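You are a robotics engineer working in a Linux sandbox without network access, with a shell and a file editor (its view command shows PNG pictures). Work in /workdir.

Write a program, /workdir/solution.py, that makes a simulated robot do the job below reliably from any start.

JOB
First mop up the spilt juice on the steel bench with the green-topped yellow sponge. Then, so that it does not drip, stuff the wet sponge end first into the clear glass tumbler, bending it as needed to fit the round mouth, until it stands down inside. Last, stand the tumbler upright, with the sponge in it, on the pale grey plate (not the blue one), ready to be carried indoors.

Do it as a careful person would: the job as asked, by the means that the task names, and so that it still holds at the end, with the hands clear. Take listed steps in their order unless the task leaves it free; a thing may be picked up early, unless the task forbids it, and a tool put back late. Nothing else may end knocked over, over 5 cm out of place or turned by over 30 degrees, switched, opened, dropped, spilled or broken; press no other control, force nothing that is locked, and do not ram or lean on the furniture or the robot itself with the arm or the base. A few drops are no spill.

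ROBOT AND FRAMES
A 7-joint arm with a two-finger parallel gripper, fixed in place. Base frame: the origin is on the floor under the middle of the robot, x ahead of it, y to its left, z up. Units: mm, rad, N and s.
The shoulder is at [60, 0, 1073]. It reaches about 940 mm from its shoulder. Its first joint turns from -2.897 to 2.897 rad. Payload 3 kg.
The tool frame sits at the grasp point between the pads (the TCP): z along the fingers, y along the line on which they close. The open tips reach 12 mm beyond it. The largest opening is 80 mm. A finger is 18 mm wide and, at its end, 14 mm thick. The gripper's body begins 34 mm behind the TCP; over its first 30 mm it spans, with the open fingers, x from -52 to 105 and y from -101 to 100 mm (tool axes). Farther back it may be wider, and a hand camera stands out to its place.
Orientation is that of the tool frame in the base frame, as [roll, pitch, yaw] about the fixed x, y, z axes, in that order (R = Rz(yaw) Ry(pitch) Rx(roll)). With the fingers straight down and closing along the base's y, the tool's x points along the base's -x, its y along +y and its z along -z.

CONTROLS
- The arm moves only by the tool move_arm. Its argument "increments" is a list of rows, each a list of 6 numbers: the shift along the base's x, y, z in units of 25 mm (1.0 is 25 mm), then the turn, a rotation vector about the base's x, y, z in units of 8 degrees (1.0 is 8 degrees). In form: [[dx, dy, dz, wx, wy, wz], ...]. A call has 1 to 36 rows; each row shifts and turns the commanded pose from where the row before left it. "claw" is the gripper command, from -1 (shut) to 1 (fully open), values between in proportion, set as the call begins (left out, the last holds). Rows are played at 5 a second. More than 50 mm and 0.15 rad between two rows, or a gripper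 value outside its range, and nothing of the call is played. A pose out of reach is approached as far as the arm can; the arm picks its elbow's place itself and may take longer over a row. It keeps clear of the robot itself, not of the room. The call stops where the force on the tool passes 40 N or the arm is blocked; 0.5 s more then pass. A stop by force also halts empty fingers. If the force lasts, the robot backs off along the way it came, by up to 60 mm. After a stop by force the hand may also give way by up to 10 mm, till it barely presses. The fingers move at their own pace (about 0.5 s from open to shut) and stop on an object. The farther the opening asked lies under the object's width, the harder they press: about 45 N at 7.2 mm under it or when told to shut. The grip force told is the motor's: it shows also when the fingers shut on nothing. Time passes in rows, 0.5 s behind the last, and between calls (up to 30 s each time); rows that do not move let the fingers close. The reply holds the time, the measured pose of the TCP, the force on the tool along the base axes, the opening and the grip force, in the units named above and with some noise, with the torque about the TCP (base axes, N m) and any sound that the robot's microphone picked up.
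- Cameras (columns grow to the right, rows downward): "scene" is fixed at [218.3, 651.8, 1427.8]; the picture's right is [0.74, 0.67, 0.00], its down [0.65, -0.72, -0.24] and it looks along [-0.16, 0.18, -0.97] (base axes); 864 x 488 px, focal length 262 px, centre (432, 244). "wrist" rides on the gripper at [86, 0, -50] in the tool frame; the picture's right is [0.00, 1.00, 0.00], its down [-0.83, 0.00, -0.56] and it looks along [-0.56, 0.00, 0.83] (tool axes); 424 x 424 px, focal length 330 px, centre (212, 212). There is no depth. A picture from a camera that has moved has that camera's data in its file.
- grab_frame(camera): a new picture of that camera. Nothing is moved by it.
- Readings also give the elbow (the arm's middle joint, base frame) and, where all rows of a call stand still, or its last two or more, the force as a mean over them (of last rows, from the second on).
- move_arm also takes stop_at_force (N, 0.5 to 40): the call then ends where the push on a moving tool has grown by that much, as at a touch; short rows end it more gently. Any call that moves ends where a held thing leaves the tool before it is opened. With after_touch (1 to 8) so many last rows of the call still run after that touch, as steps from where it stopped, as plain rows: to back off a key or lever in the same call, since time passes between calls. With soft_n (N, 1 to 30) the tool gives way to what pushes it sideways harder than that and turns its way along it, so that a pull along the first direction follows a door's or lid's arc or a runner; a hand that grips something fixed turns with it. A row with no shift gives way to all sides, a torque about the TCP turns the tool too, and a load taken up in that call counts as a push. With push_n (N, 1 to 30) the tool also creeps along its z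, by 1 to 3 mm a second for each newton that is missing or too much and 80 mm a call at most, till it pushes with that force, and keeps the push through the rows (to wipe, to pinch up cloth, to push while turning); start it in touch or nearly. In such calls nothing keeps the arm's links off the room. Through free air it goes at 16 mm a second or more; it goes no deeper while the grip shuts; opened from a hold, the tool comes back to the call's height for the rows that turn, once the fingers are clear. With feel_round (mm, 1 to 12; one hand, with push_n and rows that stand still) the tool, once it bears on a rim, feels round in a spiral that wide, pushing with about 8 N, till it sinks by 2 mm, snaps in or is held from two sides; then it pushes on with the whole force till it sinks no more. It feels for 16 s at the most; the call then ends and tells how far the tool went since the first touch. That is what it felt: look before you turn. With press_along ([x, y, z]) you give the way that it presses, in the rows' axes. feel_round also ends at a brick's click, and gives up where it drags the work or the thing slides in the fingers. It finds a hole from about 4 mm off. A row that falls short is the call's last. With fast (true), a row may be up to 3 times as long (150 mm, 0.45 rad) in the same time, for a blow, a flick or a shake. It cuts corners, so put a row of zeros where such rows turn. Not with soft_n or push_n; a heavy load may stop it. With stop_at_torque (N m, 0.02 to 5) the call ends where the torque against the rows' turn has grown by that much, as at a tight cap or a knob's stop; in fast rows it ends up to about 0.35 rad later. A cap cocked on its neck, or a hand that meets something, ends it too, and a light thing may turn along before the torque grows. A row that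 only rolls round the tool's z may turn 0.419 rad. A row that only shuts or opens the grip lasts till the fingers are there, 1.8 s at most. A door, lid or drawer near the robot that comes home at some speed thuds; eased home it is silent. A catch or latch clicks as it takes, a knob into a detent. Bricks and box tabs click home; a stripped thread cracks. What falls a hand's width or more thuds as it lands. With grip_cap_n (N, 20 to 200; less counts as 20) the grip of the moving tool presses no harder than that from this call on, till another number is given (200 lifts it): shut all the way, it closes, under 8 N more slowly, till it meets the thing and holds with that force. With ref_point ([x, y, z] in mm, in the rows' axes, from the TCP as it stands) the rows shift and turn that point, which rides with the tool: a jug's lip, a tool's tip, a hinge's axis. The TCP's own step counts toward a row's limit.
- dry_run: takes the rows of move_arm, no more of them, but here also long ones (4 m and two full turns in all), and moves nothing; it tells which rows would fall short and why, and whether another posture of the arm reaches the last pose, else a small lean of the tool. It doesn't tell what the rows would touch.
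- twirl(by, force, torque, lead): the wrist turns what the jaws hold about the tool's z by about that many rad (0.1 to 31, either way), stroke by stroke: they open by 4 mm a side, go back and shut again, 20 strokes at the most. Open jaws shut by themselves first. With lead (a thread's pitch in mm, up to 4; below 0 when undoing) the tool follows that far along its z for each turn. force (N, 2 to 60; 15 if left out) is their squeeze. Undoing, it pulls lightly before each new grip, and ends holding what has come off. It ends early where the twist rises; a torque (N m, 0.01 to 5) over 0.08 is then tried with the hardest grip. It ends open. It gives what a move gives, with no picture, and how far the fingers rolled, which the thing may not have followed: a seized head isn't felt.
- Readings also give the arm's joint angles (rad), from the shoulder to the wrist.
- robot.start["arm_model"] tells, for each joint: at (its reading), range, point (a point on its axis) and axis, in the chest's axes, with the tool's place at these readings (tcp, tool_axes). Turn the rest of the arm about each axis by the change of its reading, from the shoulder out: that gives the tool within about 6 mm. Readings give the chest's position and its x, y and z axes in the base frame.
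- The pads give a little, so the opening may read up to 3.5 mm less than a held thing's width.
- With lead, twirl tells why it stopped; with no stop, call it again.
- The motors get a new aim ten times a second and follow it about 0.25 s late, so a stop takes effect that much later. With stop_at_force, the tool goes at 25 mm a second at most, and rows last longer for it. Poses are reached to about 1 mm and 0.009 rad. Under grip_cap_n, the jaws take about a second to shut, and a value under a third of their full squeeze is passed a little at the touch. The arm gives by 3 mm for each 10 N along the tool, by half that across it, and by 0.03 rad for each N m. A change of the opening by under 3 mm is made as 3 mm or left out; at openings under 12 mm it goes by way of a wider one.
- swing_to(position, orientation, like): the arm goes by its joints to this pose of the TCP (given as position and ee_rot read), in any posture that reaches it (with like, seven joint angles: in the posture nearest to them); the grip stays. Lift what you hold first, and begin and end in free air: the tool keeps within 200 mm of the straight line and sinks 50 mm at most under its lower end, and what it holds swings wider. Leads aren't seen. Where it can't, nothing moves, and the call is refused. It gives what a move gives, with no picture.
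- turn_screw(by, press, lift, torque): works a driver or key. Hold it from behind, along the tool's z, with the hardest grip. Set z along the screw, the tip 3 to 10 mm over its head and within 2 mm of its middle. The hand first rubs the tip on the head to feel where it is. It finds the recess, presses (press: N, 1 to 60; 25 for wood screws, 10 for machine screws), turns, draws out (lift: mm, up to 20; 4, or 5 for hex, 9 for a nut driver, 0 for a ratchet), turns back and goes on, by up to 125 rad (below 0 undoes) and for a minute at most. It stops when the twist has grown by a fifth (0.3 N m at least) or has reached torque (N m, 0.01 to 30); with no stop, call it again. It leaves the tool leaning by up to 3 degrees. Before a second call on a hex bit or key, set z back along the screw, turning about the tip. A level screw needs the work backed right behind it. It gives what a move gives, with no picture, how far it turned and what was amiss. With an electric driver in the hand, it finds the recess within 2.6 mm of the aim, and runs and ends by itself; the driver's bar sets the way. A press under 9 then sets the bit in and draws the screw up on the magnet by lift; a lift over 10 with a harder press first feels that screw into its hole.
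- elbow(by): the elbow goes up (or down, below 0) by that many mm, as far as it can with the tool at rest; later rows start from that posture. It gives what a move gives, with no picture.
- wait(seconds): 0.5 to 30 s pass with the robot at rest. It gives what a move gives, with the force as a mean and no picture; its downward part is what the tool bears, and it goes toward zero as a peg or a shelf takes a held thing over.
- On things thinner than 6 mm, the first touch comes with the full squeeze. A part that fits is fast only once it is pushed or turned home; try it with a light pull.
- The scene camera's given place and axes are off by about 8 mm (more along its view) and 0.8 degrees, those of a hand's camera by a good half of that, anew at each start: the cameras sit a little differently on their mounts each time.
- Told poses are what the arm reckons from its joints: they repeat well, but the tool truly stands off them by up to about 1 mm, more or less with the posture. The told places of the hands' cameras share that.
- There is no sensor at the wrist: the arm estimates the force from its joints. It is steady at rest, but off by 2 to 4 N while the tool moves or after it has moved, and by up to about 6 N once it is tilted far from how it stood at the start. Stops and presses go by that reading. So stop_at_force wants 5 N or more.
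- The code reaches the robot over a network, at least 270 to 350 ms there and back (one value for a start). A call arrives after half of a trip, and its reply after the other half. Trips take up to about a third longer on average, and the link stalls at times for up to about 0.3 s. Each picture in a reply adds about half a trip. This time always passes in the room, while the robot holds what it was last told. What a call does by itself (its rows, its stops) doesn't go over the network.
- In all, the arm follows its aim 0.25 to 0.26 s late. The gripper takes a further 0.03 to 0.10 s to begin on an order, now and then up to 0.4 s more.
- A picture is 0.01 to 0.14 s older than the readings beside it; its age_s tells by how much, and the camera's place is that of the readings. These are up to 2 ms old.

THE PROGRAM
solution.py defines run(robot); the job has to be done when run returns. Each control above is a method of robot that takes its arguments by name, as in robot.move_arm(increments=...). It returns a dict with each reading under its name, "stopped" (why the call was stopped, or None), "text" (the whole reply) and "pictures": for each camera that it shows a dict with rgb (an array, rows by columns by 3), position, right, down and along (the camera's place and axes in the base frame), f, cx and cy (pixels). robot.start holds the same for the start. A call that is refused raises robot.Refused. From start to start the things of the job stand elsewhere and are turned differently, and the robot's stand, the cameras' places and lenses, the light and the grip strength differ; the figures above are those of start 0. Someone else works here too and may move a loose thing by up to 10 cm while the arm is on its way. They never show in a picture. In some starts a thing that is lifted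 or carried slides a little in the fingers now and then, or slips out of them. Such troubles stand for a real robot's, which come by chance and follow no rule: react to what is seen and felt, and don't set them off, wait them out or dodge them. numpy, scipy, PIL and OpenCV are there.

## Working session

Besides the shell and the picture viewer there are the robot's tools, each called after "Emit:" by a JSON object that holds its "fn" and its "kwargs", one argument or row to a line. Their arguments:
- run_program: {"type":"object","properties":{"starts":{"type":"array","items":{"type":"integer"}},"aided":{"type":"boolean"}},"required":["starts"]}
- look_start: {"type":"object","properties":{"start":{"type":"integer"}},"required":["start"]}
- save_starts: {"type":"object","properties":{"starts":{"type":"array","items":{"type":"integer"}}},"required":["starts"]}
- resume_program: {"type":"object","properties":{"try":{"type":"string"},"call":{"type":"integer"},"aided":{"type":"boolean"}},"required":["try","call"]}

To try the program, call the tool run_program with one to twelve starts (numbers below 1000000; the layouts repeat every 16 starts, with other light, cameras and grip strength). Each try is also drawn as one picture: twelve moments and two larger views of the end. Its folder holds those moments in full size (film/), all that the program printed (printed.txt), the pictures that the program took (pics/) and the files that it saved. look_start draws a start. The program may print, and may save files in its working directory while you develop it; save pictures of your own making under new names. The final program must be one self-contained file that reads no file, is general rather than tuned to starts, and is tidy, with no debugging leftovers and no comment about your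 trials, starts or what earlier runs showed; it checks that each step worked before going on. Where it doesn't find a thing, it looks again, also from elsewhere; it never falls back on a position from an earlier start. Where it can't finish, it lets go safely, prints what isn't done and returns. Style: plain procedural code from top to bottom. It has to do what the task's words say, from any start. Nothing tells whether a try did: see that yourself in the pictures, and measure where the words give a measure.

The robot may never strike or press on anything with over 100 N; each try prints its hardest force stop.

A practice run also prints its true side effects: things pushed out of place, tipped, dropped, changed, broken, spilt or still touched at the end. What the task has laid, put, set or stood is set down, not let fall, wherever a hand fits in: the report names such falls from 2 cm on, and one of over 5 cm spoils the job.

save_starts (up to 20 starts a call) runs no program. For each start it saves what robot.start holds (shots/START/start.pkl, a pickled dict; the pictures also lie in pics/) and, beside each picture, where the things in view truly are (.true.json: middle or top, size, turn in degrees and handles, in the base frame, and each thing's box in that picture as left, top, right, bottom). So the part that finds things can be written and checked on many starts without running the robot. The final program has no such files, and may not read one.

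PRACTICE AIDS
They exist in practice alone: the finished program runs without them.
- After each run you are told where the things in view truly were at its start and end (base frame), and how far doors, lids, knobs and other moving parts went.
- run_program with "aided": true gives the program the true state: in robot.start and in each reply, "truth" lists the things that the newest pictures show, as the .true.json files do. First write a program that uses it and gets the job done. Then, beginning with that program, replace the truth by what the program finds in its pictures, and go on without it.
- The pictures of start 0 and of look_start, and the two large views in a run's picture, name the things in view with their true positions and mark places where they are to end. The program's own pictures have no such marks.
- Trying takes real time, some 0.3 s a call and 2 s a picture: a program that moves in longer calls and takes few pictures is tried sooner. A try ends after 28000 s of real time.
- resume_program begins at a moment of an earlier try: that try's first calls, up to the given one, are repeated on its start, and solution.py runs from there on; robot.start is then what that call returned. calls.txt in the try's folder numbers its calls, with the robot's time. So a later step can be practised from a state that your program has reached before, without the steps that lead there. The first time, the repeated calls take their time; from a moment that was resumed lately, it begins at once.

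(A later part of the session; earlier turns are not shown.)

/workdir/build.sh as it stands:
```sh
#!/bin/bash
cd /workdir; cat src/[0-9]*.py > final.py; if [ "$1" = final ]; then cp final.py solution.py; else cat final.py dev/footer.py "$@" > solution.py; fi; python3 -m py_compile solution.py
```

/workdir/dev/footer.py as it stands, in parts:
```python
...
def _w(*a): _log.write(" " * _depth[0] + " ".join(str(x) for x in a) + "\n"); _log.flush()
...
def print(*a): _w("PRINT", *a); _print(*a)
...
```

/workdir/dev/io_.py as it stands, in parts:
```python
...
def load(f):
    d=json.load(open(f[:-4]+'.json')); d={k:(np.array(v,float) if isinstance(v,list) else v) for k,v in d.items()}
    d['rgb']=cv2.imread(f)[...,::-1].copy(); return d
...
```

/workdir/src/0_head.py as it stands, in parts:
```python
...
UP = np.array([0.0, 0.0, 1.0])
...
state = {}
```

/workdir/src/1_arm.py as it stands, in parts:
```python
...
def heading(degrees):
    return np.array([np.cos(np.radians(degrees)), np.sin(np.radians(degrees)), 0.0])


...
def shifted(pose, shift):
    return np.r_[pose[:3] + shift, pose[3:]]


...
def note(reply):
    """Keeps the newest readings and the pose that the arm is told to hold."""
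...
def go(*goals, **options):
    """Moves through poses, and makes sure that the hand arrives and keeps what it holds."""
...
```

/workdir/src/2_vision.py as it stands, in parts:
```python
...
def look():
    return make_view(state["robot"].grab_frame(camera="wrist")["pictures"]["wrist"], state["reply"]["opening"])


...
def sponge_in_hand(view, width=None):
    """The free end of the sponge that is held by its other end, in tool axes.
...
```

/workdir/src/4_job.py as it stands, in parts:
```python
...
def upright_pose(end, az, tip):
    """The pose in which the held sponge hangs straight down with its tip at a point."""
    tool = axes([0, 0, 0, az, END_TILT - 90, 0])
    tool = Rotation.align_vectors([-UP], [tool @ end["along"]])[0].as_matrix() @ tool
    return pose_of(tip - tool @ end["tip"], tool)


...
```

```bash
cd /workdir && cat src/3_seek.py src/4_job.py
```

```text
# ---------------------------------------------------------------- finding things

def view_pose(target, distance, az, tilt, pixel=(212, 170)):
    """The pose from which the wrist camera shows the target at that pixel and distance."""
    pose = np.array([0, 0, 0, az, tilt, 0], float)
    sight = np.array([(pixel[0] - 212) / 330, (pixel[1] - 212) / 330, 1.0])
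    pose[:3] = target - axes(pose) @ (LENS_AT + LENS_AXES @ sight / np.linalg.norm(sight) * distance)
    return pose


def look_at(target, distance, slant=15.0, side=None, pixel=(212, 170)):
    """A picture of a point, taken as nearly from above as is easy; slant is the angle that costs as much as 1."""
    upright = 34.0 + np.degrees(np.arctan((pixel[1] - 212) / 330))
    options = []
    for turn, off in itertools.product(np.arange(-270, 1, 30), (0, 8, 16, 28, 40, -16, -28)):
        pose = view_pose(target, distance, bearing(target) + turn, upright - off, pixel)
        pose = raised(pose)
        options.append((abs(off) / slant + (turning(pose) if side is None else abs(turn - side) / 30), [pose]))
    travel(choose(options, "to look from")[0])
    return look()


def overviews():
    """Pictures of the bench from high up, one after another, from ever more places."""
    shoulder = state["arm"]["point"][0] * [1, 1, 0]
    for turn, out, side, tilt in ((95, 520, -180, 10), (68, 540, -180, 10), (48, 610, -180, 5), (60, 640, -90, 20),
                                  (85, 640, -90, 20), (110, 600, -120, 15), (35, 620, -180, 0), (75, 430, -180, 20)):
        travel(np.r_[shoulder + out * heading(turn) + (state["bench"] + 355) * UP, turn + side, tilt, 0])
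        yield look()


def middle_of(view):
    return to_plane(view, [212, 180], UP * state["bench"])


def search(name, view, near=None, reach=340.0):
    """Looks for one of the things in a picture; it has a centre and a score from 0 to 1."""
    finder = dict(rim=find_rim, plate=find_plate, sponge=find_sponge, spill=find_spill)[name]
    return finder(view, middle_of(view) if near is None else near, reach)


def locate(name, slant=15.0):
    """Finds a thing from close by: where it was last seen, about there, or anywhere on the bench."""
    distance = dict(rim=200.0, plate=400.0, sponge=300.0, spill=280.0)[name]

    def guesses():
        if name in state:
            yield state[name]
            found = search(name, look_at(state[name], 400.0), state[name], 220.0)
            if found:
                yield found["centre"]
        for view in overviews():
            found = search(name, view)
            if found:
                yield found["centre"]

    for guess in guesses():
        for _ in range(3):
            found = search(name, look_at(guess, distance, slant), guess, 130.0)
            if not found:
                break
            centred, guess = apart(found["centre"], guess) < 0.1 * distance, found["centre"]
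            if centred and found["score"] > 0.5:
                state[name] = guess
                return found
    raise RuntimeError("the %s is not to be seen" % name.replace("rim", "tumbler"))


def survey():
    """Rough places of all four things."""
    best = {}
    for count, view in enumerate(overviews(), 1):
        for name in ("rim", "plate", "sponge", "spill"):
            found = search(name, view)
            if found and (name not in best or found["score"] > best[name]["score"]):
                best[name] = found
        if count >= 3 and len(best) == 4:
            break
    state.update({name: found["centre"] for name, found in best.items()})
    for name in ("rim", "plate", "sponge", "spill"):
        if name not in best:
            locate(name)


def calibrate():
    """Views the tumbler's rim from several sides, which gives the camera's mount and the bench's height."""
    for _ in range(3):
        rims = [locate("rim")]
        for side, distance, pixel in ((-180, 240, (212, 140)), (-120, 190, (150, 150)), (-60, 230, (270, 130)),
                                      (0, 200, (212, 200))):
            view = look_at(state["rim"], distance, 30.0, side, pixel)
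            rims.append(find_rim(view, state["rim"], 25.0))
        rims = [rim for rim in rims if rim]
        mount, centre, misfit = fit_mount(rims) if len(rims) >= 4 else (None, None, np.inf)
        if misfit < 0.8:
            state.update(mount=mount, rim=centre, bench=centre[2] - RIM_HEIGHT, stand=centre[2] - RIM_HEIGHT)
            return
    raise RuntimeError("the views of the tumbler do not agree")


# ---------------------------------------------------------------- the sponge

def sponge_grip(sponge, az, offset, tilt, roll=0.0):
    """The pose for a grip across the sponge, offset along its length."""
    z = state["bench"] + sponge["size"][2] - SPONGE[2] + GRIP_HEIGHT + 0.7 * abs(roll)
    return np.r_[sponge["centre"][:2] + offset * heading(az)[:2], z, az, tilt, roll]


def any_grips(sponge):
    reach = sponge["size"][0] / 2 - 18
    for turn, offset, tilt, roll in itertools.product((0, 180), (0, -0.5, 0.5, -1, 1), (0, 10, -10, -18, 20, 30, 40), (0, -7, 7)):
        pose = sponge_grip(sponge, sponge["az"] + turn, offset * reach, tilt, roll)
        yield abs(tilt) / 25 + abs(roll) / 8 + abs(offset) * 0.7 + crowding(pose) + turning(pose), [pose, raised(pose)]


def end_grips(sponge):
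    for turn in (0, 180):
        pose = sponge_grip(sponge, sponge["az"] + turn, -END_OFFSET, END_TILT)
        if abs(wrap(pose[3] - state["wipe"])) < 35:
            yield crowding(pose), [pose, raised(pose)]


def tumbler_moved(view):
    """Whether a picture shows the tumbler elsewhere than it was last seen; its place is then renewed."""
    found = find_rim(view, state["rim"], 130.0, 0.55)
    if found and apart(found["centre"], state["rim"]) > 8:
        state["rim"] = found["centre"]
        return True
    return False


def take_sponge(sponge, grips):
    """Looks again from just above the sponge, then grips it. Returns the sponge as it lay."""
    for _ in range(5):
        pose = choose(list(grips(sponge)), "to grip the sponge")[0]
        travel(raised(pose), claw=1.0)
        view = look()
        seen = find_sponge(view, sponge["centre"], 160.0)
        if not seen or seen["score"] < 0.5:
            sponge = locate("sponge")
            continue
        shift, turn = (seen["centre"] - sponge["centre"]) * [1, 1, 0], wrap(2 * (seen["az"] - sponge["az"])) / 2
        same = apart(shift, np.zeros(2)) < 10 and abs(turn) < 6 and np.allclose(seen["size"], sponge["size"])
        lever, sponge, state["sponge"] = pose[:3] - sponge["centre"], seen, seen["centre"]
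        if tumbler_moved(view) or not same:
            continue
        pose = np.r_[seen["centre"] + Rotation.from_euler("z", turn, degrees=True).apply(lever), pose[3] + turn, pose[4:]]
        go(at_height(pose, state["aim"][2]), shifted(pose, 30 * UP), speed=90.0)
        if lower_to(pose, 10.0) > 4:
            raise RuntimeError("the hand met something over the sponge")
        grip(sponge["size"][1] - SPONGE[1] + SPONGE_OPENING + 4 * (sponge["size"][1] < 40))
        if not holding():
            raise RuntimeError("the fingers missed the sponge")
        state.update(held="sponge", handled=True)
        lying = block(sponge["centre"], sponge["az"], *sponge["size"][:2], state["bench"], state["bench"] + sponge["size"][2])
        state["load"] = (lying - state["pose"][:3]) @ axes(state["pose"])
        return sponge
    raise RuntimeError("the sponge does not stay where it is seen")


def release(opening=80.0):
    state.update(held=None, load=np.zeros((0, 3)))
    grip(opening)


def wipe_poses(az, juice):
    """The poses of the hand, holding the sponge by its end, for overlapping strokes over the juice."""
    frame = np.array([heading(az), heading(az + 90)])
    flat = juice @ frame.T
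    middle, half = (flat.max(0) + flat.min(0)) / 2, np.maximum(np.ptp(flat, axis=0) / 2 - [22, 12], [22, 12])
    poses = []
    for lane, across in enumerate(np.linspace(-half[1], half[1], int(2 * half[1] / 32) + 2)):
        for along in (-half[0], half[0])[::1 if lane % 2 == 0 else -1]:
            point = (middle + [along - END_OFFSET, across]) @ frame
            poses.append(np.r_[point[:2], state["bench"] + GRIP_HEIGHT - 2.5, az, END_TILT - 3, 0])
    return poses


def plan_wipe(juice):
    options = []
    for az in np.arange(-180, 180, 15):
        poses = wipe_poses(az, juice)
        poses = poses[:2] + poses[-2:]
        options.append((max(crowding(pose) for pose in poses) + abs(wrap(az - bearing(poses[0]) + 30)) / 90, poses))
    return choose(options, "to wipe the bench")[0][3]


def lay_sponge_on_spill():
    """Lays the held sponge flat on the spill, turned so that the hand can take it by its end."""
    tool, options = axes(state["pose"]), []
    middle, lowest = tool @ state["load"].mean(0), state["bench"] + hanging(state["pose"])
    for az in (state["wipe"], state["wipe"] + 180):
        offset = Rotation.from_euler("z", az - state["pose"][3], degrees=True).apply(middle)
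        pose = np.r_[(state["spill"] - offset)[:2], lowest, az, state["pose"][4:]]
        options.append((crowding(pose) + turning(pose), [pose, raised(pose)]))
    pose = choose(options, "to lay the sponge down")[0]
    travel(shifted(pose, 20 * UP))
    lower_to(pose, 10.0)
    release()
    state["sponge"] = state["spill"]
    go(raised(state["aim"]))


def take_sponge_by_its_end():
    """Brings the sponge to the spill and takes it by one end, with the hand leaning back."""
    for _ in range(4):
        sponge = locate("sponge")
        flat = np.allclose(sponge["size"], SPONGE)
        if flat and apart(sponge["centre"], state["spill"]) < 40 and easiest(list(end_grips(sponge))):
            take_sponge(sponge, end_grips)
            end = sponge_in_hand(look())
            if end and abs(end["width"] - SPONGE[1]) < 6 and end["reach"] > 68:
                state["width"] = end["width"]
                return
            release()
        else:
            take_sponge(sponge, any_grips)
            lay_sponge_on_spill()
    raise RuntimeError("the sponge cannot be taken by its end")


def juice_left(juice):
    """Points of the bench, at and about the spill, that still look orange."""
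    orange, points = juice_map(look_at(state["spill"], 420.0, 25.0, -30, (58, 170)), state["spill"], 75.0)
    near = cv2.dilate(np.isin(np.arange(orange.size), np.argmin(
        apart(points.reshape(-1, 1, 3)[:, :, :2], juice[None, ::40, :2]), axis=0)).reshape(orange.shape).astype(np.uint8),
        cv2.getStructuringElement(cv2.MORPH_ELLIPSE, (37, 37))) > 0
    wet = near & (orange - np.nanmedian(orange[near]) > 0.13)
    return points[sum(blobs(wet, 12), np.zeros(wet.shape)) > 0]


def mop():
    """Wipes to and fro over the spill until the camera finds no juice there."""
    juice = state["juice"]
    for _ in range(3):
        poses = wipe_poses(state["wipe"], juice)
        if state["aim"][2] > poses[0][2] + 10:
            travel(shifted(poses[0], 15 * UP))
        go(*poses, *poses[-2::-1], speed=35.0)
        go(shifted(state["aim"], 30 * UP), speed=60.0)
        juice = juice_left(state["juice"])
        if not len(juice):
            state["mopped"] = True
            return
    raise RuntimeError("juice is still on the bench")


def upright_pose(end, az, tip):
    """The pose in which the held sponge hangs straight down with its tip at a point."""
    tool = axes([0, 0, 0, az, END_TILT - 90, 0])
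    tool = Rotation.align_vectors([-UP], [tool @ end["along"]])[0].as_matrix() @ tool
    return pose_of(tip - tool @ end["tip"], tool)


def good_end(view):
    """The held sponge's free end; the sponge is laid down if it has slid too far in the fingers."""
    end = sponge_in_hand(view, state["width"])
    if end and end["reach"] > 64 and abs(end["droop"]) < 18 and abs(end["skew"]) < 10:
        return end
    lay_sponge_on_spill()
    raise RuntimeError("the sponge has slid in the fingers")


def stuff():
    """Turns the sponge end down, lines it up with the mouth by eye and pushes it in."""
    end = good_end(look())
    for _ in range(4):
        options = []
        for az in np.arange(-180, 180, 15):
            deep = upright_pose(end, az, state["rim"] - (end["reach"] - 17) * UP)
            options.append((crowding(deep, "rim") + turning(deep) + max(0.0, heading(az)[1]), [deep, shifted(deep, 110 * UP)]))
        az = choose(options, "over the tumbler")[0][3]
        travel(upright_pose(end, az, state["rim"] + 28 * UP))
        view = look()
        end, rim = good_end(view), find_rim(view, state["rim"], 15.0, 0.25)
        if not rim:
            find_tumbler_past_sponge()
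            continue
        state["rim"] = rim["centre"]
        mouth = upright_pose(end, az, state["rim"] + 6 * UP)
        go(mouth, speed=40.0)
        go(shifted(mouth, mouth[:3] - state["pose"][:3] - 22 * UP), speed=12.0)
        inside = sponge_in_hand(look(), state["width"])
        if inside and np.linalg.norm(inside["tip"] - end["tip"]) < 6:
            lower_to(at_height(state["aim"], state["rim"][2] + 17), 15.0)
            state["stuffed"] = True
            release()
            state["tallest"] = SEATED_HEIGHT + 25
            go(shifted(state["aim"], 15 * UP - 45 * axes(state["aim"])[:, 2]), speed=60.0)
            return
        go(shifted(mouth, 25 * UP), speed=40.0)
        end = good_end(look())
    lay_sponge_on_spill()
    raise RuntimeError("the sponge does not go into the mouth")


def find_tumbler_past_sponge():
    """Finds the tumbler anew in the parts of the picture that the held sponge leaves free."""
    for shift, pixel in itertools.product(([0, 0, 0], [0, 70, 0], [0, -70, 0]), ((60, 170), (364, 170))):
        found = find_rim(look_at(state["rim"] + shift, 330.0, 25.0, None, pixel), state["rim"], 140.0)
        if found:
            state["rim"] = found["centre"]
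            return
    lay_sponge_on_spill()
    raise RuntimeError("the tumbler is not where it was")


# ---------------------------------------------------------------- the tumbler

def inspect_tumbler():
    """Looks straight down on the tumbler; returns the upper end of the sponge in it, or None."""
    return sponge_in_tumbler(locate("rim", 4.0)["view"])


def seat(end):
    """Presses the sponge down with the fingertips until it stands on the tumbler's floor."""
    for _ in range(3):
        options = []
        for turn, tilt in itertools.product((0, 180), (0, 12, -12, 24, -24)):
            pose = np.r_[(end["top"][:2] + state["rim"][:2]) / 2, 0, end["across"] + turn, tilt, 0]
            pose[2] = state["stand"] + SEATED_HEIGHT - 5 + hanging_tips(tilt)
            pose[:2] -= 12 * axes(pose)[:2, 2]
            options.append((abs(tilt) / 12 + turning(pose), [pose, raised(pose)]))
        pose = choose(options, "to press the sponge down")[0]
        travel(raised(pose), claw=20 / 40.0 - 1.0)
        if tumbler_moved(look()):
            end = inspect_tumbler()
        else:
            lower_to(pose, 18.0)
            go(raised(state["aim"]), speed=60.0)
            end = inspect_tumbler()
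            if end and end["top"][2] < state["stand"] + SEATED_HEIGHT + 6:
                state.update(seated=True, tallest=SEATED_HEIGHT)
                return end
        if not end:
            break
    raise RuntimeError("the sponge does not stand down in the tumbler")


def hanging_tips(tilt):
    return 12 * np.cos(np.radians(tilt)) + 9 * abs(np.sin(np.radians(tilt)))


def pinch_pose(centre, z, side, hand, tilt):
    """The pose for a pinch of the wall on one side of a tumbler; hand (1 or -1) says which way the camera faces."""
    lean = Rotation.from_rotvec(heading(side + 90) * WALL_TAPER, degrees=True).as_matrix()
    return pose_of(np.r_[centre[:2] + (RIM_RADIUS - 0.6) * heading(side)[:2], z], lean @ axes([0, 0, 0, side + 90 * hand, tilt, 0]))


def plate_poses(hand, tilt):
    """Ways to hold the tumbler on the plate, at its middle or, if that is far out, a little nearer."""
    z = state["bench"] + PLATE_FLOOR + RIM_HEIGHT - PINCH_DEPTH
    towards = bearing(state["plate"])
    for turn, short in itertools.product(np.arange(-100, 101, 25), (0, 10, 20)):
        pose = pinch_pose(state["plate"] - short * heading(towards), z, towards + 180 + turn, hand, tilt)
        yield short / 8 + abs(turn) / 400, [shifted(pose, 36 * UP), pose]


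def take_tumbler(end):
    """Pinches the tumbler's wall beside a flat side of the sponge; returns the hand and tilt of the pinch."""
    options = []
    for hand, tilt in itertools.product((1, -1), (0, 12, -12, 22, -22, 32)):
        if options and abs(tilt) / 12 > min(option[0] for option in options):
            continue
        there = easiest(list(plate_poses(hand, tilt)))
        for side in (end["across"], end["across"] + 180) if there else ():
            pose = pinch_pose(state["rim"], state["rim"][2] - PINCH_DEPTH, side, hand, tilt)
            strained = strain([pose, raised(pose)])[0]
            if strained < 1:
                swing = abs(wrist_roll(pose) - wrist_roll(there[1][0])) / 4
                narrow = (end["top"] - state["rim"]) @ heading(side) / 6
                options.append((abs(tilt) / 12 + there[0] + 3 * strained + swing + narrow + crowding(pose, "rim"), side, hand, tilt))
    if not options:
        raise RuntimeError("no grip on the tumbler reaches the plate")
    _, side, hand, tilt = min(options)
    travel(raised(pinch_pose(state["rim"], 0, side, hand, tilt)), claw=PINCH_OPENING / 40.0 - 1.0)
    rim = find_rim(look(), state["rim"], 12.0, 0.25)
    if not rim:
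        raise RuntimeError("the tumbler is not where it was")
    state["rim"] = rim["centre"]
    pose = pinch_pose(state["rim"], state["rim"][2] - PINCH_DEPTH, side, hand, tilt)
    above = shifted(pose, 2 * heading(side) + 25 * UP)
    go(at_height(above, state["aim"][2]), speed=40.0)
    if lower_to(shifted(pose, 1.5 * heading(side)), 16.0) > 5:
        raise RuntimeError("the fingers do not get over the tumbler's wall")
    go(pose, speed=20.0)
    grip(0.0, 6)
    state["held"] = "tumbler"
    if not holding() or state["reply"]["opening"] > 9:
        raise RuntimeError("the fingers missed the tumbler's wall")
    return hand, tilt


def put_tumbler_down(pose):
    """Lowers the held tumbler till it stands, opens the fingers and draws them up."""
    lower_to(shifted(pose, -1.5 * UP), 8.0, 12.0)
    release(PINCH_OPENING)
    go(shifted(state["aim"], 35 * UP), speed=40.0)
    go(raised(state["aim"]))


def carry_to_plate(hand, tilt):
    """Carries the tumbler low along the bench's front, lifts it over the plate's edge and stands it down."""
    start, centre = state["aim"], state["rim"]
    low = state["bench"] + RIM_HEIGHT - PINCH_DEPTH + 16
    over, down = choose(list(plate_poses(hand, tilt)), "over the plate")
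    ring = PLATE_RADIUS + RIM_RADIUS + 30
    if apart(centre, state["plate"]) > ring + 20:
        back = np.clip(state["plate"][1] - centre[1], 0.6 * ring, 0.97 * ring)
        gate = state["plate"] + [np.sign(centre[0] - state["plate"][0]) * np.sqrt(ring ** 2 - back ** 2), -back, 0]
        gate = pinch_pose(gate, low, over[3] - 90 * hand, hand, tilt)
        go(at_height(start, low), gate, speed=110.0)
    go(at_height(state["aim"], over[2]), over, speed=110.0)
    for _ in range(3):
        plate = find_plate(look(), state["plate"], 125.0)
        if not plate or apart(plate["centre"], state["plate"]) < 12:
            break
        state["plate"] = plate["centre"]
        over, down = choose([(cost + turning(poses[0]), poses) for cost, poses in plate_poses(hand, tilt)], "over the plate")
        go(over, speed=110.0)
    go(shifted(down, 14 * UP), speed=60.0)
    state["rim"] = np.r_[down[:2] - RIM_RADIUS * heading(down[3] - 90 * hand)[:2], down[2] + PINCH_DEPTH]
    state["stand"] = state["bench"] + PLATE_FLOOR
    put_tumbler_down(down)


# ---------------------------------------------------------------- the job

def begin(robot):
    model, chest = robot.start["arm_model"], np.array(robot.start["chest position"], float)
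    hinges = np.array(model["axis"], float)
    arm = dict(at=np.array(model["at"]), range=np.array(model["range"]), point=np.array(model["point"]) + chest,
               axis=hinges / np.linalg.norm(hinges, axis=1, keepdims=True), tcp=np.array(model["tcp"]) + chest,
               tool=Rotation.from_matrix(np.array(model["tool_axes"]).T).as_matrix())
    state.clear()
    state.update(robot=robot, arm=arm, mount=np.zeros(6), bench=BENCH_HEIGHT, stand=BENCH_HEIGHT, tallest=RIM_HEIGHT,
                 held=None, load=np.zeros((0, 3)), handled=False, mopped=False, stuffed=False, seated=False)
    note(robot.start)


def let_go():
    """Sets down whatever is still in the fingers and takes the hand up."""
    if state["held"] == "tumbler":
        put_tumbler_down(at_height(state["aim"], state["bench"] + RIM_HEIGHT - PINCH_DEPTH))
    elif state["held"]:
        lower_to(at_height(state["aim"], state["bench"] + hanging(state["aim"])), 10.0)
        release()
    move(raised(state["aim"]), speed=80.0)


def work():
    """Does what is still to be done; True once the tumbler is seen on the plate with the sponge in it."""
    if "juice" not in state:
        survey()
        calibrate()
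        state["juice"] = locate("spill")["points"]
    end = inspect_tumbler() if state["stuffed"] else None
    if not end:
        state.update(stuffed=False, seated=False, wipe=plan_wipe(state["juice"]))
        take_sponge_by_its_end()
        mop()
        stuff()
        return False
    if not state["seated"] or end["top"][2] > state["stand"] + SEATED_HEIGHT + 8:
        end = seat(end)
    locate("plate")
    if apart(state["rim"], state["plate"]) < 34:
        return True
    carry_to_plate(*take_tumbler(end))
    return False


def run(robot):
    begin(robot)
    for _ in range(10):
        try:
            if work():
                print("Done: the juice is mopped up and the tumbler stands on the grey plate with the sponge in it.")
                return
        except (RuntimeError, robot.Refused) as setback:
            print("Setback:", setback)
            let_go()
    print("Not done.")
```

```bash
cd /workdir && cat dev/footer.py dev/lg.sh dev/io_.py dev/mont.py; ls runs/009_start13 runs/009_start3; wc -l runs/009_start*/log.txt; dev/lg.sh 009_start3 1 70
```

```text
# ---- development logging
import functools as _ft, pickle as _pk, time as _tm, traceback as _tb
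_log = open("log.txt", "w"); _views = []; _depth = [0]; _calls = [0]
def _fmt(x):
    if isinstance(x, dict): return "{" + ", ".join("%s:%s" % (k, _fmt(v)) for k, v in x.items() if k not in ("view", "pixels", "points", "rgb", "free", "light", "red", "blue", "frame")) + "}" if "rgb" not in x else "view#%s" % x.get("n")
    if isinstance(x, np.ndarray): return str(np.round(x, 1).tolist()) if x.size < 12 else "arr%s" % (x.shape,)
    if isinstance(x, (float, np.floating)): return "%.2f" % x
    if isinstance(x, (tuple, list)): return "(" + ", ".join(_fmt(v) for v in x[:6]) + ")"
    return getattr(x, "__name__", None) or str(x)
def _w(*a): _log.write(" " * _depth[0] + " ".join(str(x) for x in a) + "\n"); _log.flush()
def _trace(name, enter):
    f = globals()[name]
    @_ft.wraps(f)
    def g(*a, **k):
        if enter: _w(">", name, "t=%s" % state["reply"]["clock"], _fmt(a) if name in ("locate",) else ""); _depth[0] += 1
        try: r = f(*a, **k)
        finally: _depth[0] -= enter
        if not enter or r is not None and name != "locate": _w("=", name, _fmt(a[0]) if a and isinstance(a[0], dict) and "rgb" in a[0] else "", _fmt(r))
        return r
    globals()[name] = g
for _n in "survey calibrate locate take_sponge lay_sponge_on_spill mop stuff seat take_tumbler carry_to_plate put_tumbler_down let_go".split(): _trace(_n, 1)
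for _n in "find_rim find_plate find_sponge find_spill fit_mount sponge_in_hand sponge_in_tumbler juice_left plan_wipe lower_to".split(): _trace(_n, 0)
class _Spy:
    def __init__(s, r): s.r = r; s.start = r.start; s.Refused = r.Refused
    def __getattr__(s, n):
        def call(**k):
            _calls[0] += 1
            r = getattr(s.r, n)(**k)
            if n == "grab_frame":
                tr = {t["name"]: t for t in r.get("truth", [])}
                _views.append(dict(cam=r["pictures"][k["camera"]], truth=tr, state={a: b for a, b in state.items() if a not in ("robot", "arm", "reply")}, opening=state["reply"]["opening"]))
                _w("c%d look #%d" % (_calls[0], len(_views) - 1), *["%s%s%s" % (a[:3], tr[a]["centre"], " tilt%s" % tr[a]["tilt"] if tr[a].get("tilt") else "") for a in ("sponge", "tumbler", "serving plate") if a in tr])
            elif "position" in r:
                e = np.degrees(r["ee_rot"])
                _w("c%d %s n=%d t=%s" % (_calls[0], n, len(k.get("increments", [])), r["clock"]), r["position"], "az%.0f tl%.0f" % (e[2], -e[1]), "F", r["force"], "op", r["opening"], "gf", r["gripper_force"], "q", np.round(r["joint angles"], 1).tolist(), r["stopped"] or "", r.get("sound", ""))
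            return r
        return call
_look = look
def look():
    v = _look(); v["n"] = len(_views) - 1; return v
_print = print
def print(*a): _w("PRINT", *a); _print(*a)
_run = run
def run(robot):
    try: _run(_Spy(robot))
    except Exception: _w(_tb.format_exc()); raise
    finally: _pk.dump(_views, open("views.pkl", "wb"))
#!/bin/bash
# usage: lg.sh run from to [pattern to drop]
sed -n "$2,$3p" /workdir/runs/$1/log.txt | grep -Ev "${4:-^$}" | sed -E 's/ q \[[^]]*\]//; s/\.0([],])/\1/g; s/ ser\[[^]]*\]//; s/^ +//' | cut -c1-190
import json,cv2,numpy as np,glob
def load(f):
    d=json.load(open(f[:-4]+'.json')); d={k:(np.array(v,float) if isinstance(v,list) else v) for k,v in d.items()}
    d['rgb']=cv2.imread(f)[...,::-1].copy(); return d
def proj(c,P):
    v=np.asarray(P,float)-c['position']; z=v@c['along']
    return np.stack([c['cx']+c['f']*(v@c['right'])/z, c['cy']+c['f']*(v@c['down'])/z],-1)
def circ(c,r,z,n=90):
    a=np.linspace(0,2*np.pi,n); return np.stack([c[0]+r*np.cos(a),c[1]+r*np.sin(a),0*a+z],-1)
def topview(c,z,x0,x1,y0,y1,s):
    X,Y=np.meshgrid(np.arange(x0,x1,s),np.arange(y1,y0,-s))
    uv=proj(c,np.stack([X,Y,0*X+z],-1)).astype(np.float32)
    return cv2.remap(c['rgb'],uv[...,0]-0.5,uv[...,1]-0.5,cv2.INTER_LINEAR)
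import sys,cv2,numpy as np
out=sys.argv[1]; cols=int(sys.argv[2]); sc=float(sys.argv[3])
ims=[cv2.imread(f) for f in sys.argv[4:]]
ims=[cv2.resize(i,None,fx=sc,fy=sc,interpolation=cv2.INTER_AREA if sc<1 else cv2.INTER_CUBIC) for i in ims]
h=max(i.shape[0] for i in ims); w=max(i.shape[1] for i in ims)
rows=(len(ims)+cols-1)//cols
M=np.zeros((rows*h,cols*w,3),np.uint8)
for k,(i,f) in enumerate(zip(ims,sys.argv[4:])):
    cv2.putText(i,f.split('/')[-1][:-4],(3,14),0,0.45,(0,255,255),1)
    M[k//cols*h:k//cols*h+i.shape[0],k%cols*w:k%cols*w+i.shape[1]]=i
cv2.imwrite(out,M)
runs/009_start13:
calls.txt
film
film.png
log.txt
pics
printed.txt
solution.py
views.pkl

runs/009_start3:
calls.txt
film
film.png
log.txt
pics
printed.txt
solution.py
views.pkl
   848 runs/009_start13/log.txt
   809 runs/009_start3/log.txt
  1657 total
> survey t=0.0 
c1 move_arm n=16 t=3.9 [14.7, 518.6, 1215.2] az-85 tl10 F [-0.5, -0.5, -1.7] op 80.1 gf 0.0  
c2 look #0 spo[314, 533, 876] tum[428, 614, 906]
= find_rim view#0 None
= find_plate view#0 {centre:[76.7, 860.8, 884], score:0.86}
= find_sponge view#0 None
= find_spill view#0 {centre:[145.7, 523.9, 860], score:1.00, hue:0.45}
c3 move_arm n=10 t=8.3 [262.7, 500.5, 1215.2] az-112 tl10 F [-0.1, -1.1, -0.6] op 80.1 gf 0.1  
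c4 look #1 spo[314, 533, 876] tum[428, 614, 906]
= find_rim view#1 {centre:[430.2, 612.8, 951], radius:39.65, score:0.99}
= find_plate view#1 None
= find_sponge view#1 {centre:[313.3, 530.1, 875], az:143.42, size:[92.5, 62.5, 30], score:0.93}
= find_spill view#1 {centre:[137.5, 525.9, 860], score:1.00, hue:0.46}
c5 move_arm n=9 t=12.5 [467.9, 452.7, 1215.3] az-132 tl5 F [-0.2, -1.1, -0.3] op 80.1 gf 0.1  
c6 look #2 spo[314, 533, 876] tum[428, 614, 906]
= find_rim view#2 {centre:[424.7, 614.9, 951], radius:39.82, score:0.92}
= find_plate view#2 None
= find_sponge view#2 {centre:[306.7, 532.6, 875], az:144.07, size:[92.5, 62.5, 30], score:0.42}
= find_spill view#2 None
> calibrate t=12.5 
> locate t=12.5 (rim)
c7 move_arm n=14 t=17.7 [477.1, 585.2, 1067.5] az149 tl27 F [0, -0.4, -0.4] op 80.1 gf 0.0  
c8 look #3 spo[314, 533, 876] tum[428, 614, 906]
= find_rim view#3 {centre:[427.2, 614.5, 951], radius:40.08, score:1.00}
c9 move_arm n=16 t=22.3 [416.7, 596, 1122.6] az-121 tl-6 F [-0.3, 0, -0.7] op 80.1 gf 0.0  
c10 look #4 spo[314, 533, 876] tum[428, 614, 906]
= find_rim view#4 {centre:[426, 611.6, 951], radius:40.04, score:0.90}
c11 move_arm n=11 t=25.9 [376.4, 636.1, 1064.4] az-61 tl15 F [0, -1.3, -0.7] op 80.1 gf 0.1  
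c12 look #5 spo[314, 533, 876] tum[428, 614, 906]
= find_rim view#5 {centre:[430.2, 612.5, 951], radius:40.32, score:1.00}
c13 move_arm n=11 t=29.4 [364.6, 654.4, 1100.7] az-1 tl20 F [0.2, 0.3, -0.3] op 80.1 gf 0.0  
c14 look #6 spo[314, 533, 876] tum[428, 614, 906]
= find_rim view#6 {centre:[430.3, 611.2, 951], radius:39.71, score:0.92}
c15 move_arm n=11 t=33.0 [411.9, 588.9, 1067.5] az59 tl24 F [-0.5, -0.1, -1.5] op 80.1 gf 0.0  
c16 look #7 spo[314, 533, 876] tum[428, 614, 906]
= find_rim view#7 {centre:[428.4, 613.6, 951], radius:40.07, score:0.88}
= fit_mount  ([-0, -0.1, 9.1, -0, -0.1, -0.2], [428, 613.5, 950.8], 0.37)
> locate t=33.0 (spill)
c17 move_arm n=12 t=36.7 [96, 504.5, 1056.3] az21 tl27 F [1.3, 0.1, -0.1] op 80.1 gf 0.0  
c18 look #8 spo[314, 533, 876] tum[428, 614, 906]
= find_spill view#8 {centre:[142.4, 528.6, 859.8], score:1.00, hue:0.46}
= plan_wipe  135.00
> locate t=36.7 (sponge)
c19 move_arm n=9 t=39.9 [265.4, 553.3, 1090.7] az-25 tl27 F [0.6, -0.8, 0.1] op 80.1 gf 0.0  
c20 look #9 spo[314, 533, 876] tum[428, 614, 906]
= find_sponge view#9 {centre:[314.5, 532.8, 874.8], az:143.69, size:[92.5, 62.5, 30], score:0.94}
> take_sponge t=39.9 
c21 move_arm n=6 t=42.5 [292.5, 549.4, 987.4] az-36 tl10 F [-1.6, 0.1, -0.7] op 80.1 gf 0.1  
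c22 look #10 spo[314, 533, 876] tum[428, 614, 906]
= find_sponge view#10 {centre:[314, 532.2, 874.8], az:143.53, size:[92.5, 62.5, 30], score:0.90}
= find_rim view#10 None
c23 move_arm n=10 t=45.9 [291.3, 549.2, 914.9] az-36 tl10 F [0.2, -0.8, -0.4] op 80.1 gf 0.0  
c24 move_arm n=10 t=48.8 [291.7, 549.3, 885.4] az-36 tl10 F [-0.2, -0.9, 0.8] op 80.1 gf 0.0  
= lower_to  -0.27
c25 move_arm n=4 t=50.6 [291.6, 549.5, 884.9] az-37 tl10 F [0.2, -0.6, 1.8] op 45.9 gf 5.2  
= take_sponge  {centre:[314, 532.2, 874.8], az:143.53, size:[92.5, 62.5, 30], score:0.90}
> lay_sponge_on_spill t=50.6 
c26 move_arm n=18 t=55.0 [126.7, 548.5, 904] az-45 tl10 F [0.6, -1.2, -0.1] op 45.7 gf 5.3  
c27 move_arm n=7 t=57.2 [127.4, 548.5, 884.6] az-45 tl10 F [-0.2, -0.5, 2] op 45.9 gf 5.2  
= lower_to  -0.30
c28 move_arm n=4 t=59.1 [127.4, 548.4, 884.5] az-45 tl10 F [-0.2, -0.6, 0.3] op 79.9 gf 0.0  
c29 move_arm n=6 t=61.1 [126.9, 547.9, 987.1] az-45 tl10 F [0.6, -1.7, -0.7] op 79.9 gf 0.1  
> locate t=61.1 (sponge)
c30 move_arm n=7 t=63.3 [123.8, 578.6, 1075.6] az-69 tl27 F [-0.2, -0.2, -0.5] op 79.9 gf 0.0  
c31 look #11 spo[148, 529, 876] tum[428, 614, 906]
= find_sponge view#11 {centre:[148.1, 528.9, 874.8], az:135.39, size:[92.5, 62.5, 30], score:0.95}
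> take_sponge t=63.3 
c32 move_arm n=24 t=69.5 [170, 506.8, 983.6] az135 tl40 F [-1, -0.5, 0.5] op 79.9 gf 0.1  
c33 look #12 spo[148, 529, 876] tum[428, 614, 906]
= find_sponge view#12 {centre:[148.4, 529.1, 874.8], az:135.03, size:[92.5, 62.5, 30], score:0.94}
```

```bash
cd /workdir && dev/lg.sh 009_start3 71 135; ls runs/009_start3/pics | head -30
```

```text
= find_rim view#12 None
c34 move_arm n=10 t=73.0 [169.8, 507.2, 910.2] az135 tl40 F [0.6, 0.4, -0.2] op 79.9 gf 0.1  
c35 move_arm n=10 t=75.8 [170.2, 507, 879.9] az135 tl40 F [-0.3, -1.2, -0.8] op 79.9 gf 0.1  
= lower_to  -0.87
c36 move_arm n=4 t=77.6 [169.6, 507.1, 880.1] az135 tl40 F [0.4, -1.7, -0.3] op 45.7 gf 5.3  
= take_sponge  {centre:[148.4, 529.1, 874.8], az:135.03, size:[92.5, 62.5, 30], score:0.94}
c37 look #13 spo[147, 530, 876] tum[428, 614, 906]
= sponge_in_hand view#13 {tip:[57.7, 0.7, 54.9], along:[0.8, 0, 0.6], reach:79.47, skew:-0.21, droop:0.00, width:65.12}
> mop t=77.6 
c38 move_arm n=36 t=86.2 [158.9, 471.5, 877.8] az135 tl37 F [1.4, 0.9, 1.6] op 45.7 gf 5.8  
c39 move_arm n=36 t=94.2 [155.5, 529.4, 878.3] az135 tl37 F [-0.8, -1, 2.7] op 45.7 gf 5.2  
c40 move_arm n=12 t=97.4 [196.2, 508.7, 878.6] az135 tl37 F [-1.8, 0.1, 0.6] op 45.7 gf 4.7  
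c41 move_arm n=5 t=99.2 [196.2, 508.5, 907.4] az135 tl37 F [-0.6, 0.2, -1.3] op 45.7 gf 5.6  
c42 move_arm n=36 t=107.3 [235.4, 406.7, 1121.9] az-13 tl29 F [-0.3, -1.2, -0.9] op 45.7 gf 5.1  
c43 move_arm n=10 t=110.1 [246.8, 376.6, 1157.4] az51 tl27 F [0.4, -0.3, -2.5] op 45.7 gf 5.4  
c44 look #14 spo[265, 400, 1145] tum[428, 614, 906]
= juice_left  []
> stuff t=110.1 
c45 look #15 spo[265, 400, 1145] tum[428, 614, 906]
= sponge_in_hand view#15 {tip:[55.2, -2, 56.4], along:[0.7, -0, 0.7], reach:78.74, skew:2.85, droop:2.00, width:65.12}
c46 move_arm n=18 t=115.7 [434.2, 612.3, 1057] az-36 tl-48 F [-0.6, 0, 0.2] op 45.7 gf 4.4  
c47 look #16 spo[431, 613, 1024] tum[428, 614, 906]
= sponge_in_hand view#16 {tip:[58.2, -1.1, 54.7], along:[0.8, -0, 0.6], reach:79.69, skew:1.53, droop:-0.34, width:65.12}
= find_rim view#16 None
c48 move_arm n=14 t=119.9 [372.6, 477, 1167.4] az-1 tl27 F [-0.2, -0.3, -1] op 45.7 gf 5.2  
c49 look #17 spo[403, 477, 1155] tum[428, 614, 906]
= find_rim view#17 {centre:[428.5, 613.7, 950.8], radius:38.81, score:0.61}
c50 move_arm n=14 t=124.1 [434.1, 611.4, 1058] az-34 tl-50 F [-0.8, 0.6, -0.9] op 45.7 gf 5.5  
c51 look #18 spo[430, 613, 1026] tum[428, 614, 906]
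= sponge_in_hand view#18 {tip:[58.2, -0.9, 54.3], along:[0.8, -0, 0.6], reach:79.43, skew:1.50, droop:-0.56, width:65.12}
= find_rim view#18 None
c52 move_arm n=14 t=128.3 [372.1, 477, 1166.9] az-1 tl27 F [0.2, 0.4, -0.2] op 45.7 gf 4.7  
c53 look #19 spo[403, 477, 1155] tum[428, 614, 906]
= find_rim view#19 {centre:[428.6, 614, 950.8], radius:38.83, score:0.61}
c54 move_arm n=14 t=132.5 [433.8, 611.3, 1058.4] az-34 tl-51 F [0.1, 0.4, -0.9] op 45.7 gf 5.2  
c55 look #20 spo[430, 613, 1026] tum[428, 614, 906]
= sponge_in_hand view#20 {tip:[58.8, -0.9, 54.3], along:[0.8, -0, 0.6], reach:79.83, skew:1.47, droop:-0.86, width:65.12}
= find_rim view#20 None
c56 move_arm n=14 t=136.7 [372.7, 477.7, 1167.8] az-1 tl27 F [-0.2, -1.4, -0.7] op 45.7 gf 4.8  
c57 look #21 spo[403, 477, 1155] tum[428, 614, 906]
= find_rim view#21 {centre:[428.4, 613.7, 950.8], radius:38.67, score:0.60}
c58 move_arm n=14 t=140.9 [434, 611.9, 1058.7] az-33 tl-51 F [0.2, 1.4, -1.8] op 45.7 gf 5.1  
c59 look #22 spo[430, 613, 1025] tum[428, 614, 906]
= sponge_in_hand view#22 {tip:[59.4, -1, 54.7], along:[0.8, -0, 0.6], reach:80.62, skew:1.44, droop:-0.92, width:65.12}
= find_rim view#22 None
c60 move_arm n=14 t=145.1 [372.4, 477, 1167.5] az-1 tl27 F [0.9, 0.4, -1.8] op 45.7 gf 4.9  
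c61 look #23 spo[403, 477, 1155] tum[428, 614, 906]
= find_rim view#23 {centre:[428.9, 614.6, 950.8], radius:38.90, score:0.62}
> lay_sponge_on_spill t=145.1 
c62 move_arm n=17 t=149.9 [119.5, 548.8, 916.8] az-45 tl26 F [1.8, -1, -0.3] op 45.7 gf 4.8  
c63 move_arm n=7 t=152.2 [119.7, 548.8, 896.9] az-45 tl26 F [0.2, -1.3, -1.2] op 45.7 gf 5.1  
= lower_to  -0.52
c64 move_arm n=4 t=154.0 [119.6, 548.9, 896.8] az-45 tl27 F [0.5, -1.7, -1] op 79.7 gf 0.0  
c65 move_arm n=5 t=155.8 [120, 548.7, 983.7] az-45 tl27 F [-0.8, -1.1, -0.8] op 79.7 gf 0.1  
PRINT Setback: the sponge does not go into the mouth
> let_go t=155.8 
= plan_wipe  135.00
> locate t=155.8 (sponge)
c66 move_arm n=6 t=157.9 [123.6, 577.7, 1076] az-69 tl27 F [-0.3, -0.6, -0.5] op 79.7 gf 0.1  
c67 look #24 spo[139, 530, 876] tum[428, 614, 906]
= find_sponge view#24 {centre:[138.8, 529.8, 874.8], az:135.97, size:[92.5, 62.5, 30], score:0.95}
> take_sponge t=157.9 
c68 move_arm n=24 t=164.1 [161.1, 506.6, 984.1] az136 tl40 F [0.3, -0.6, 0] op 79.7 gf 0.0  
c69 look #25 spo[139, 530, 876] tum[428, 614, 906]
= find_sponge view#25 {centre:[139.2, 530, 874.8], az:135.77, size:[92.5, 62.5, 30], score:0.93}
000_scene.json
000_scene.png
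000_wrist.json
000_wrist.png
002_wrist.json
002_wrist.png
005_wrist.json
005_wrist.png
007_wrist.json
007_wrist.png
010_wrist.json
010_wrist.png
012_wrist.json
012_wrist.png
015_wrist.json
015_wrist.png
017_wrist.json
017_wrist.png
020_wrist.json
020_wrist.png
022_wrist.json
022_wrist.png
025_wrist.json
025_wrist.png
027_wrist.json
027_wrist.png
039_wrist.json
039_wrist.png
042_wrist.json
042_wrist.png
```

```bash
cd /workdir && cat > dev/vw.py <<'E'
import sys,pickle,cv2,numpy as np
# usage: vw.py cols scale run:idx,idx run:idx ...
cols=int(sys.argv[1]); sc=float(sys.argv[2]); ims=[]
for a in sys.argv[3:]:
    r,ids=a.split(':'); V=pickle.load(open('/workdir/runs/%s/views.pkl'%r,'rb'))
    for i in ids.split(','):
        im=cv2.resize(V[int(i)]['cam']['rgb'][...,::-1].copy(),None,fx=sc,fy=sc,interpolation=cv2.INTER_AREA if sc<1 else cv2.INTER_CUBIC)
        cv2.putText(im,r+'#'+i,(3,14),0,0.45,(0,255,255),1); ims.append(im)
h,w=ims[0].shape[:2]; rows=(len(ims)+cols-1)//cols
M=np.zeros((rows*h,cols*w,3),np.uint8)
for k,i in enumerate(ims): M[k//cols*h:k//cols*h+h,k%cols*w:k%cols*w+w]=i
cv2.imwrite('/workdir/pics/m.png',M)
E
python3 dev/vw.py 3 1 009_start3:13,16,17 009_start13:13,15,16
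```

```text
(no output)
```

View /workdir/pics/m.png

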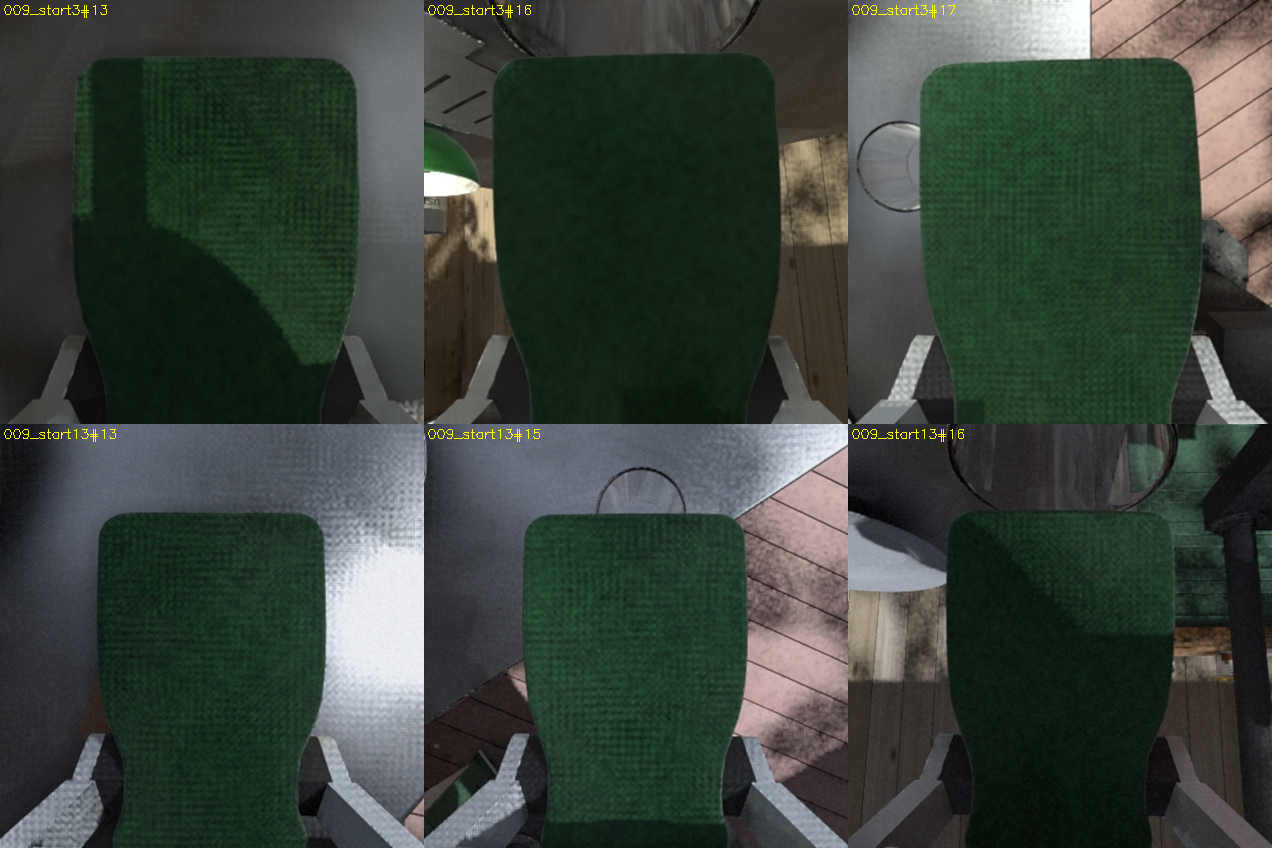

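```bash
cd /workdir && python3 - <<'E'
import pickle,numpy as np
from scipy.spatial.transform import Rotation as R
for s in range(16):
    d=pickle.load(open('shots/%d/start.pkl'%s,'rb'))
    p=d['pictures']['wrist']; T=R.from_euler('xyz',d['ee_rot']).as_matrix()
    print(s,p['f'],p['cx'],p['cy'],np.round(T.T@(np.array(p['position'])-d['position']),1),np.round(T.T@p['along'],3),np.round(T.T@p['right'],3), d['pictures']['scene']['f'],d['pictures']['scene']['position'])
E
cat dev/e5.py; cat runs/009_start3/calls.txt | sed -n 44,50p | cut -c1-150; head -c 1500 runs/009_start3/printed.txt
```

```text
0 329.8 212.0 212.0 [ 86.    0.1 -49.2] [-0.563 -0.     0.827] [0. 1. 0.] 261.7 [ 218.3  651.8 1427.8]
1 329.8 212.0 212.0 [ 86.1   0.1 -49. ] [-0.563 -0.001  0.826] [0.001 1.    0.002] 304.4 [  54.6  498.2 1428.8]
2 329.8 212.0 212.0 [ 85.8   0.2 -49. ] [-0.563 -0.002  0.826] [-0.001  1.     0.002] 305.6 [ 394.6 -642.8 1432.6]
3 329.8 212.0 212.0 [ 85.9   0.  -49. ] [-0.561 -0.     0.827] [-0.001  1.     0.   ] 347.1 [ 395.6  501.7 1428.7]
4 329.8 212.0 212.0 [ 86.2  -0.2 -49.3] [-0.561  0.001  0.827] [ 0.001  1.    -0.   ] 261.7 [ 221.7  645.6 1428.6]
5 329.8 212.0 212.0 [ 85.6   0.1 -49.3] [-0.563 -0.001  0.826] [-0.     1.     0.001] 303.6 [ 396.1  649.4 1588.3]
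6 329.8 212.0 212.0 [ 85.9   0.1 -48.8] [-0.562  0.     0.827] [ 0.  1. -0.] 280.8 [  51.5  497.  1588.1]
7 329.8 212.0 212.0 [ 86.1   0.2 -49.2] [-0.562 -0.     0.827] [0.    1.    0.001] 349.7 [ 404.4 -490.7 1596. ]
8 329.8 212.0 212.0 [ 86.    0.1 -48.9] [-0.562  0.001  0.827] [ 0.001  1.    -0.   ] 358.9 [ 402.5 -641.7 1432.2]
9 329.8 212.0 212.0 [ 85.7   0.1 -49.1] [-0.562  0.002  0.827] [ 0.001  1.    -0.002] 291.4 [ 217.   499.2 1587.9]
10 329.8 212.0 212.0 [ 86.1  -0.  -49.2] [-0.563  0.002  0.827] [ 0.003  1.    -0.   ] 348.4 [ 219.2  647.3 1587.9]
11 329.8 212.0 212.0 [ 85.9  -0.  -49.1] [-0.563 -0.     0.826] [0. 1. 0.] 332.8 [ 398.6  649.3 1587.6]
12 329.8 212.0 212.0 [ 85.8  -0.2 -49.1] [-0.562  0.     0.827] [0.001 1.    0.001] 261.7 [  53.8  499.2 1428.3]
13 329.8 212.0 212.0 [ 85.9  -0.1 -49. ] [-0.563 -0.     0.827] [-0.001  1.    -0.   ] 261.7 [  50.7  649.2 1587.6]
14 329.8 212.0 212.0 [ 85.9   0.2 -49.3] [-0.562 -0.     0.827] [0. 1. 0.] 303.9 [ 393.1 -493.2 1434. ]
15 329.8 212.0 212.0 [ 86.    0.3 -49.1] [-0.562 -0.001  0.827] [-0.     1.     0.001] 294.1 [  51.2  645.8 1588.5]
def run(robot):
    note(robot.start)
    R = tool(182.5, 0)
    go(robot, [260, 487, 1030], tool(182.5, -30))
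    go(robot, [283, 487, 1030], R, claw=20/40-1)
    pic(robot, ("wrist",))
    for z in (990, 980, 972):
        go(robot, [283, 487, z], R, step=4)
        note(robot.wait(seconds=0.5))
        pic(robot, ("wrist",))
    go(robot, [283, 487, 1020], R, step=10)
    pic(robot, ("wrist",))
    R = tool(272.5, 0)
    go(robot, [283+38, 488.6, 1000], R, claw=16/40-1)
    pic(robot, ("wrist",))
    go(robot, [283+38, 488.6, 940], R, step=5, stop_at_force=10)
    pic(robot, ("wrist",))
    go(robot, [283+36, 488.6, 940], R, step=5)
    hold(robot, 0, 6)
    pic(robot, ("wrist",))
    go(robot, [283+36, 488.6, 980], R, step=5)
    note(robot.wait(seconds=2))
    pic(robot, ("wrist",))
    go(robot, [30+36, 751.6, 980], R, step=20)
    pic(robot, ("wrist",))
    go(robot, [30+36, 751.6, 945], R, step=3, stop_at_force=6)
    pic(robot, ("wrist",))
    hold(robot, 16, 4)
    p, _ = pose(S["r"])
    go(robot, p + [2, 0, 0], R, step=8)
    go(robot, p + [2, 0, 90], R, step=8)
    pic(robot)
44 110.4 s grab_frame
45 111.1 s grab_frame
46 115.7 s move_arm
47 116.0 s grab_frame
48 119.9 s move_arm
49 120.2 s grab_frame
50 124.1 s move_arm
Setback: the sponge does not go into the mouth
Setback: the sponge does not go into the mouth
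Setback: the sponge does not go into the mouth
Setback: the sponge has slid in the fingers
Setback: the sponge cannot be taken by its end
Setback: the sponge cannot be taken by its end
Setback: the sponge cannot be taken by its end
Setback: the sponge cannot be taken by its end
Setback: the sponge cannot be taken by its end
Setback: the sponge cannot be taken by its end
Not done.
```

```bash
cd /workdir && cat > dev/rs.py <<'E'
import pickle, sys, numpy as np
# usage: rs.py run view start  -> prints python that restores the state
run, view, start = sys.argv[1], int(sys.argv[2]), int(sys.argv[3])
st = pickle.load(open('/workdir/runs/%s/views.pkl' % run, 'rb'))[view]['state']
s0 = pickle.load(open('/workdir/shots/%d/start.pkl' % (start % 16), 'rb'))
def lit(x):
    if isinstance(x, np.ndarray): return 'np.array(%r).reshape(%r)' % (np.round(x, 3).ravel().tolist(), x.shape)
    if isinstance(x, np.generic): return repr(x.item())
    if isinstance(x, dict): return '{' + ','.join('%r:%s' % (k, lit(v)) for k, v in x.items()) + '}'
    return repr(x)
if 'juice' in st: st['juice'] = st['juice'][::7]
print('_SAVED =', lit({k: v for k, v in st.items() if k not in ('aim', 'pose')}))
print('_S0 =', lit({k: s0[k] for k in ('arm_model', 'chest position')}))
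print('''
_begin = begin
def begin(robot):
    robot.start = dict(robot.start); robot.start.update(_S0)
    _begin(robot); state.update(_SAVED)
''')
E
python3 dev/rs.py 009_start3 16 3 > dev/_st.py
cat > dev/r1.py <<'E'
def _truth():
    look(); return _views[-1]["truth"]
def _run(robot):
    begin(robot)
    az = state["aim"][3]
    for off in ((0,0),(0,2),(0,4),(0,-6),(3,0),(-6,0),(5,5)):
        tr = _truth(); rim = np.r_[tr["tumbler"]["centre"][:2], 951.0]
        end = sponge_in_hand(look(), state["width"])
        d = off[0]*heading(az) + off[1]*heading(az+90)
        mouth = upright_pose(end, az, rim + d + 8*UP)
        go(mouth, speed=40.)
        look()
        go(shifted(mouth, mouth[:3]-state["pose"][:3] - 30*UP), speed=12.)
        note(robot.wait(seconds=0.5))
        tr2 = _truth()
        rel = np.array(tr2["sponge"]["centre"]) - state["pose"][:3]
        _w("RES", off, "glass moved", np.array(tr2["tumbler"]["centre"]) - tr["tumbler"]["centre"], tr2["tumbler"].get("tilt"), "sponge rel", rel.round(1), "F", state["reply"]["force"])
        go(shifted(mouth, 20*UP), speed=30.)
E
./build.sh dev/_st.py dev/r1.py
```

```text
(no output)
```

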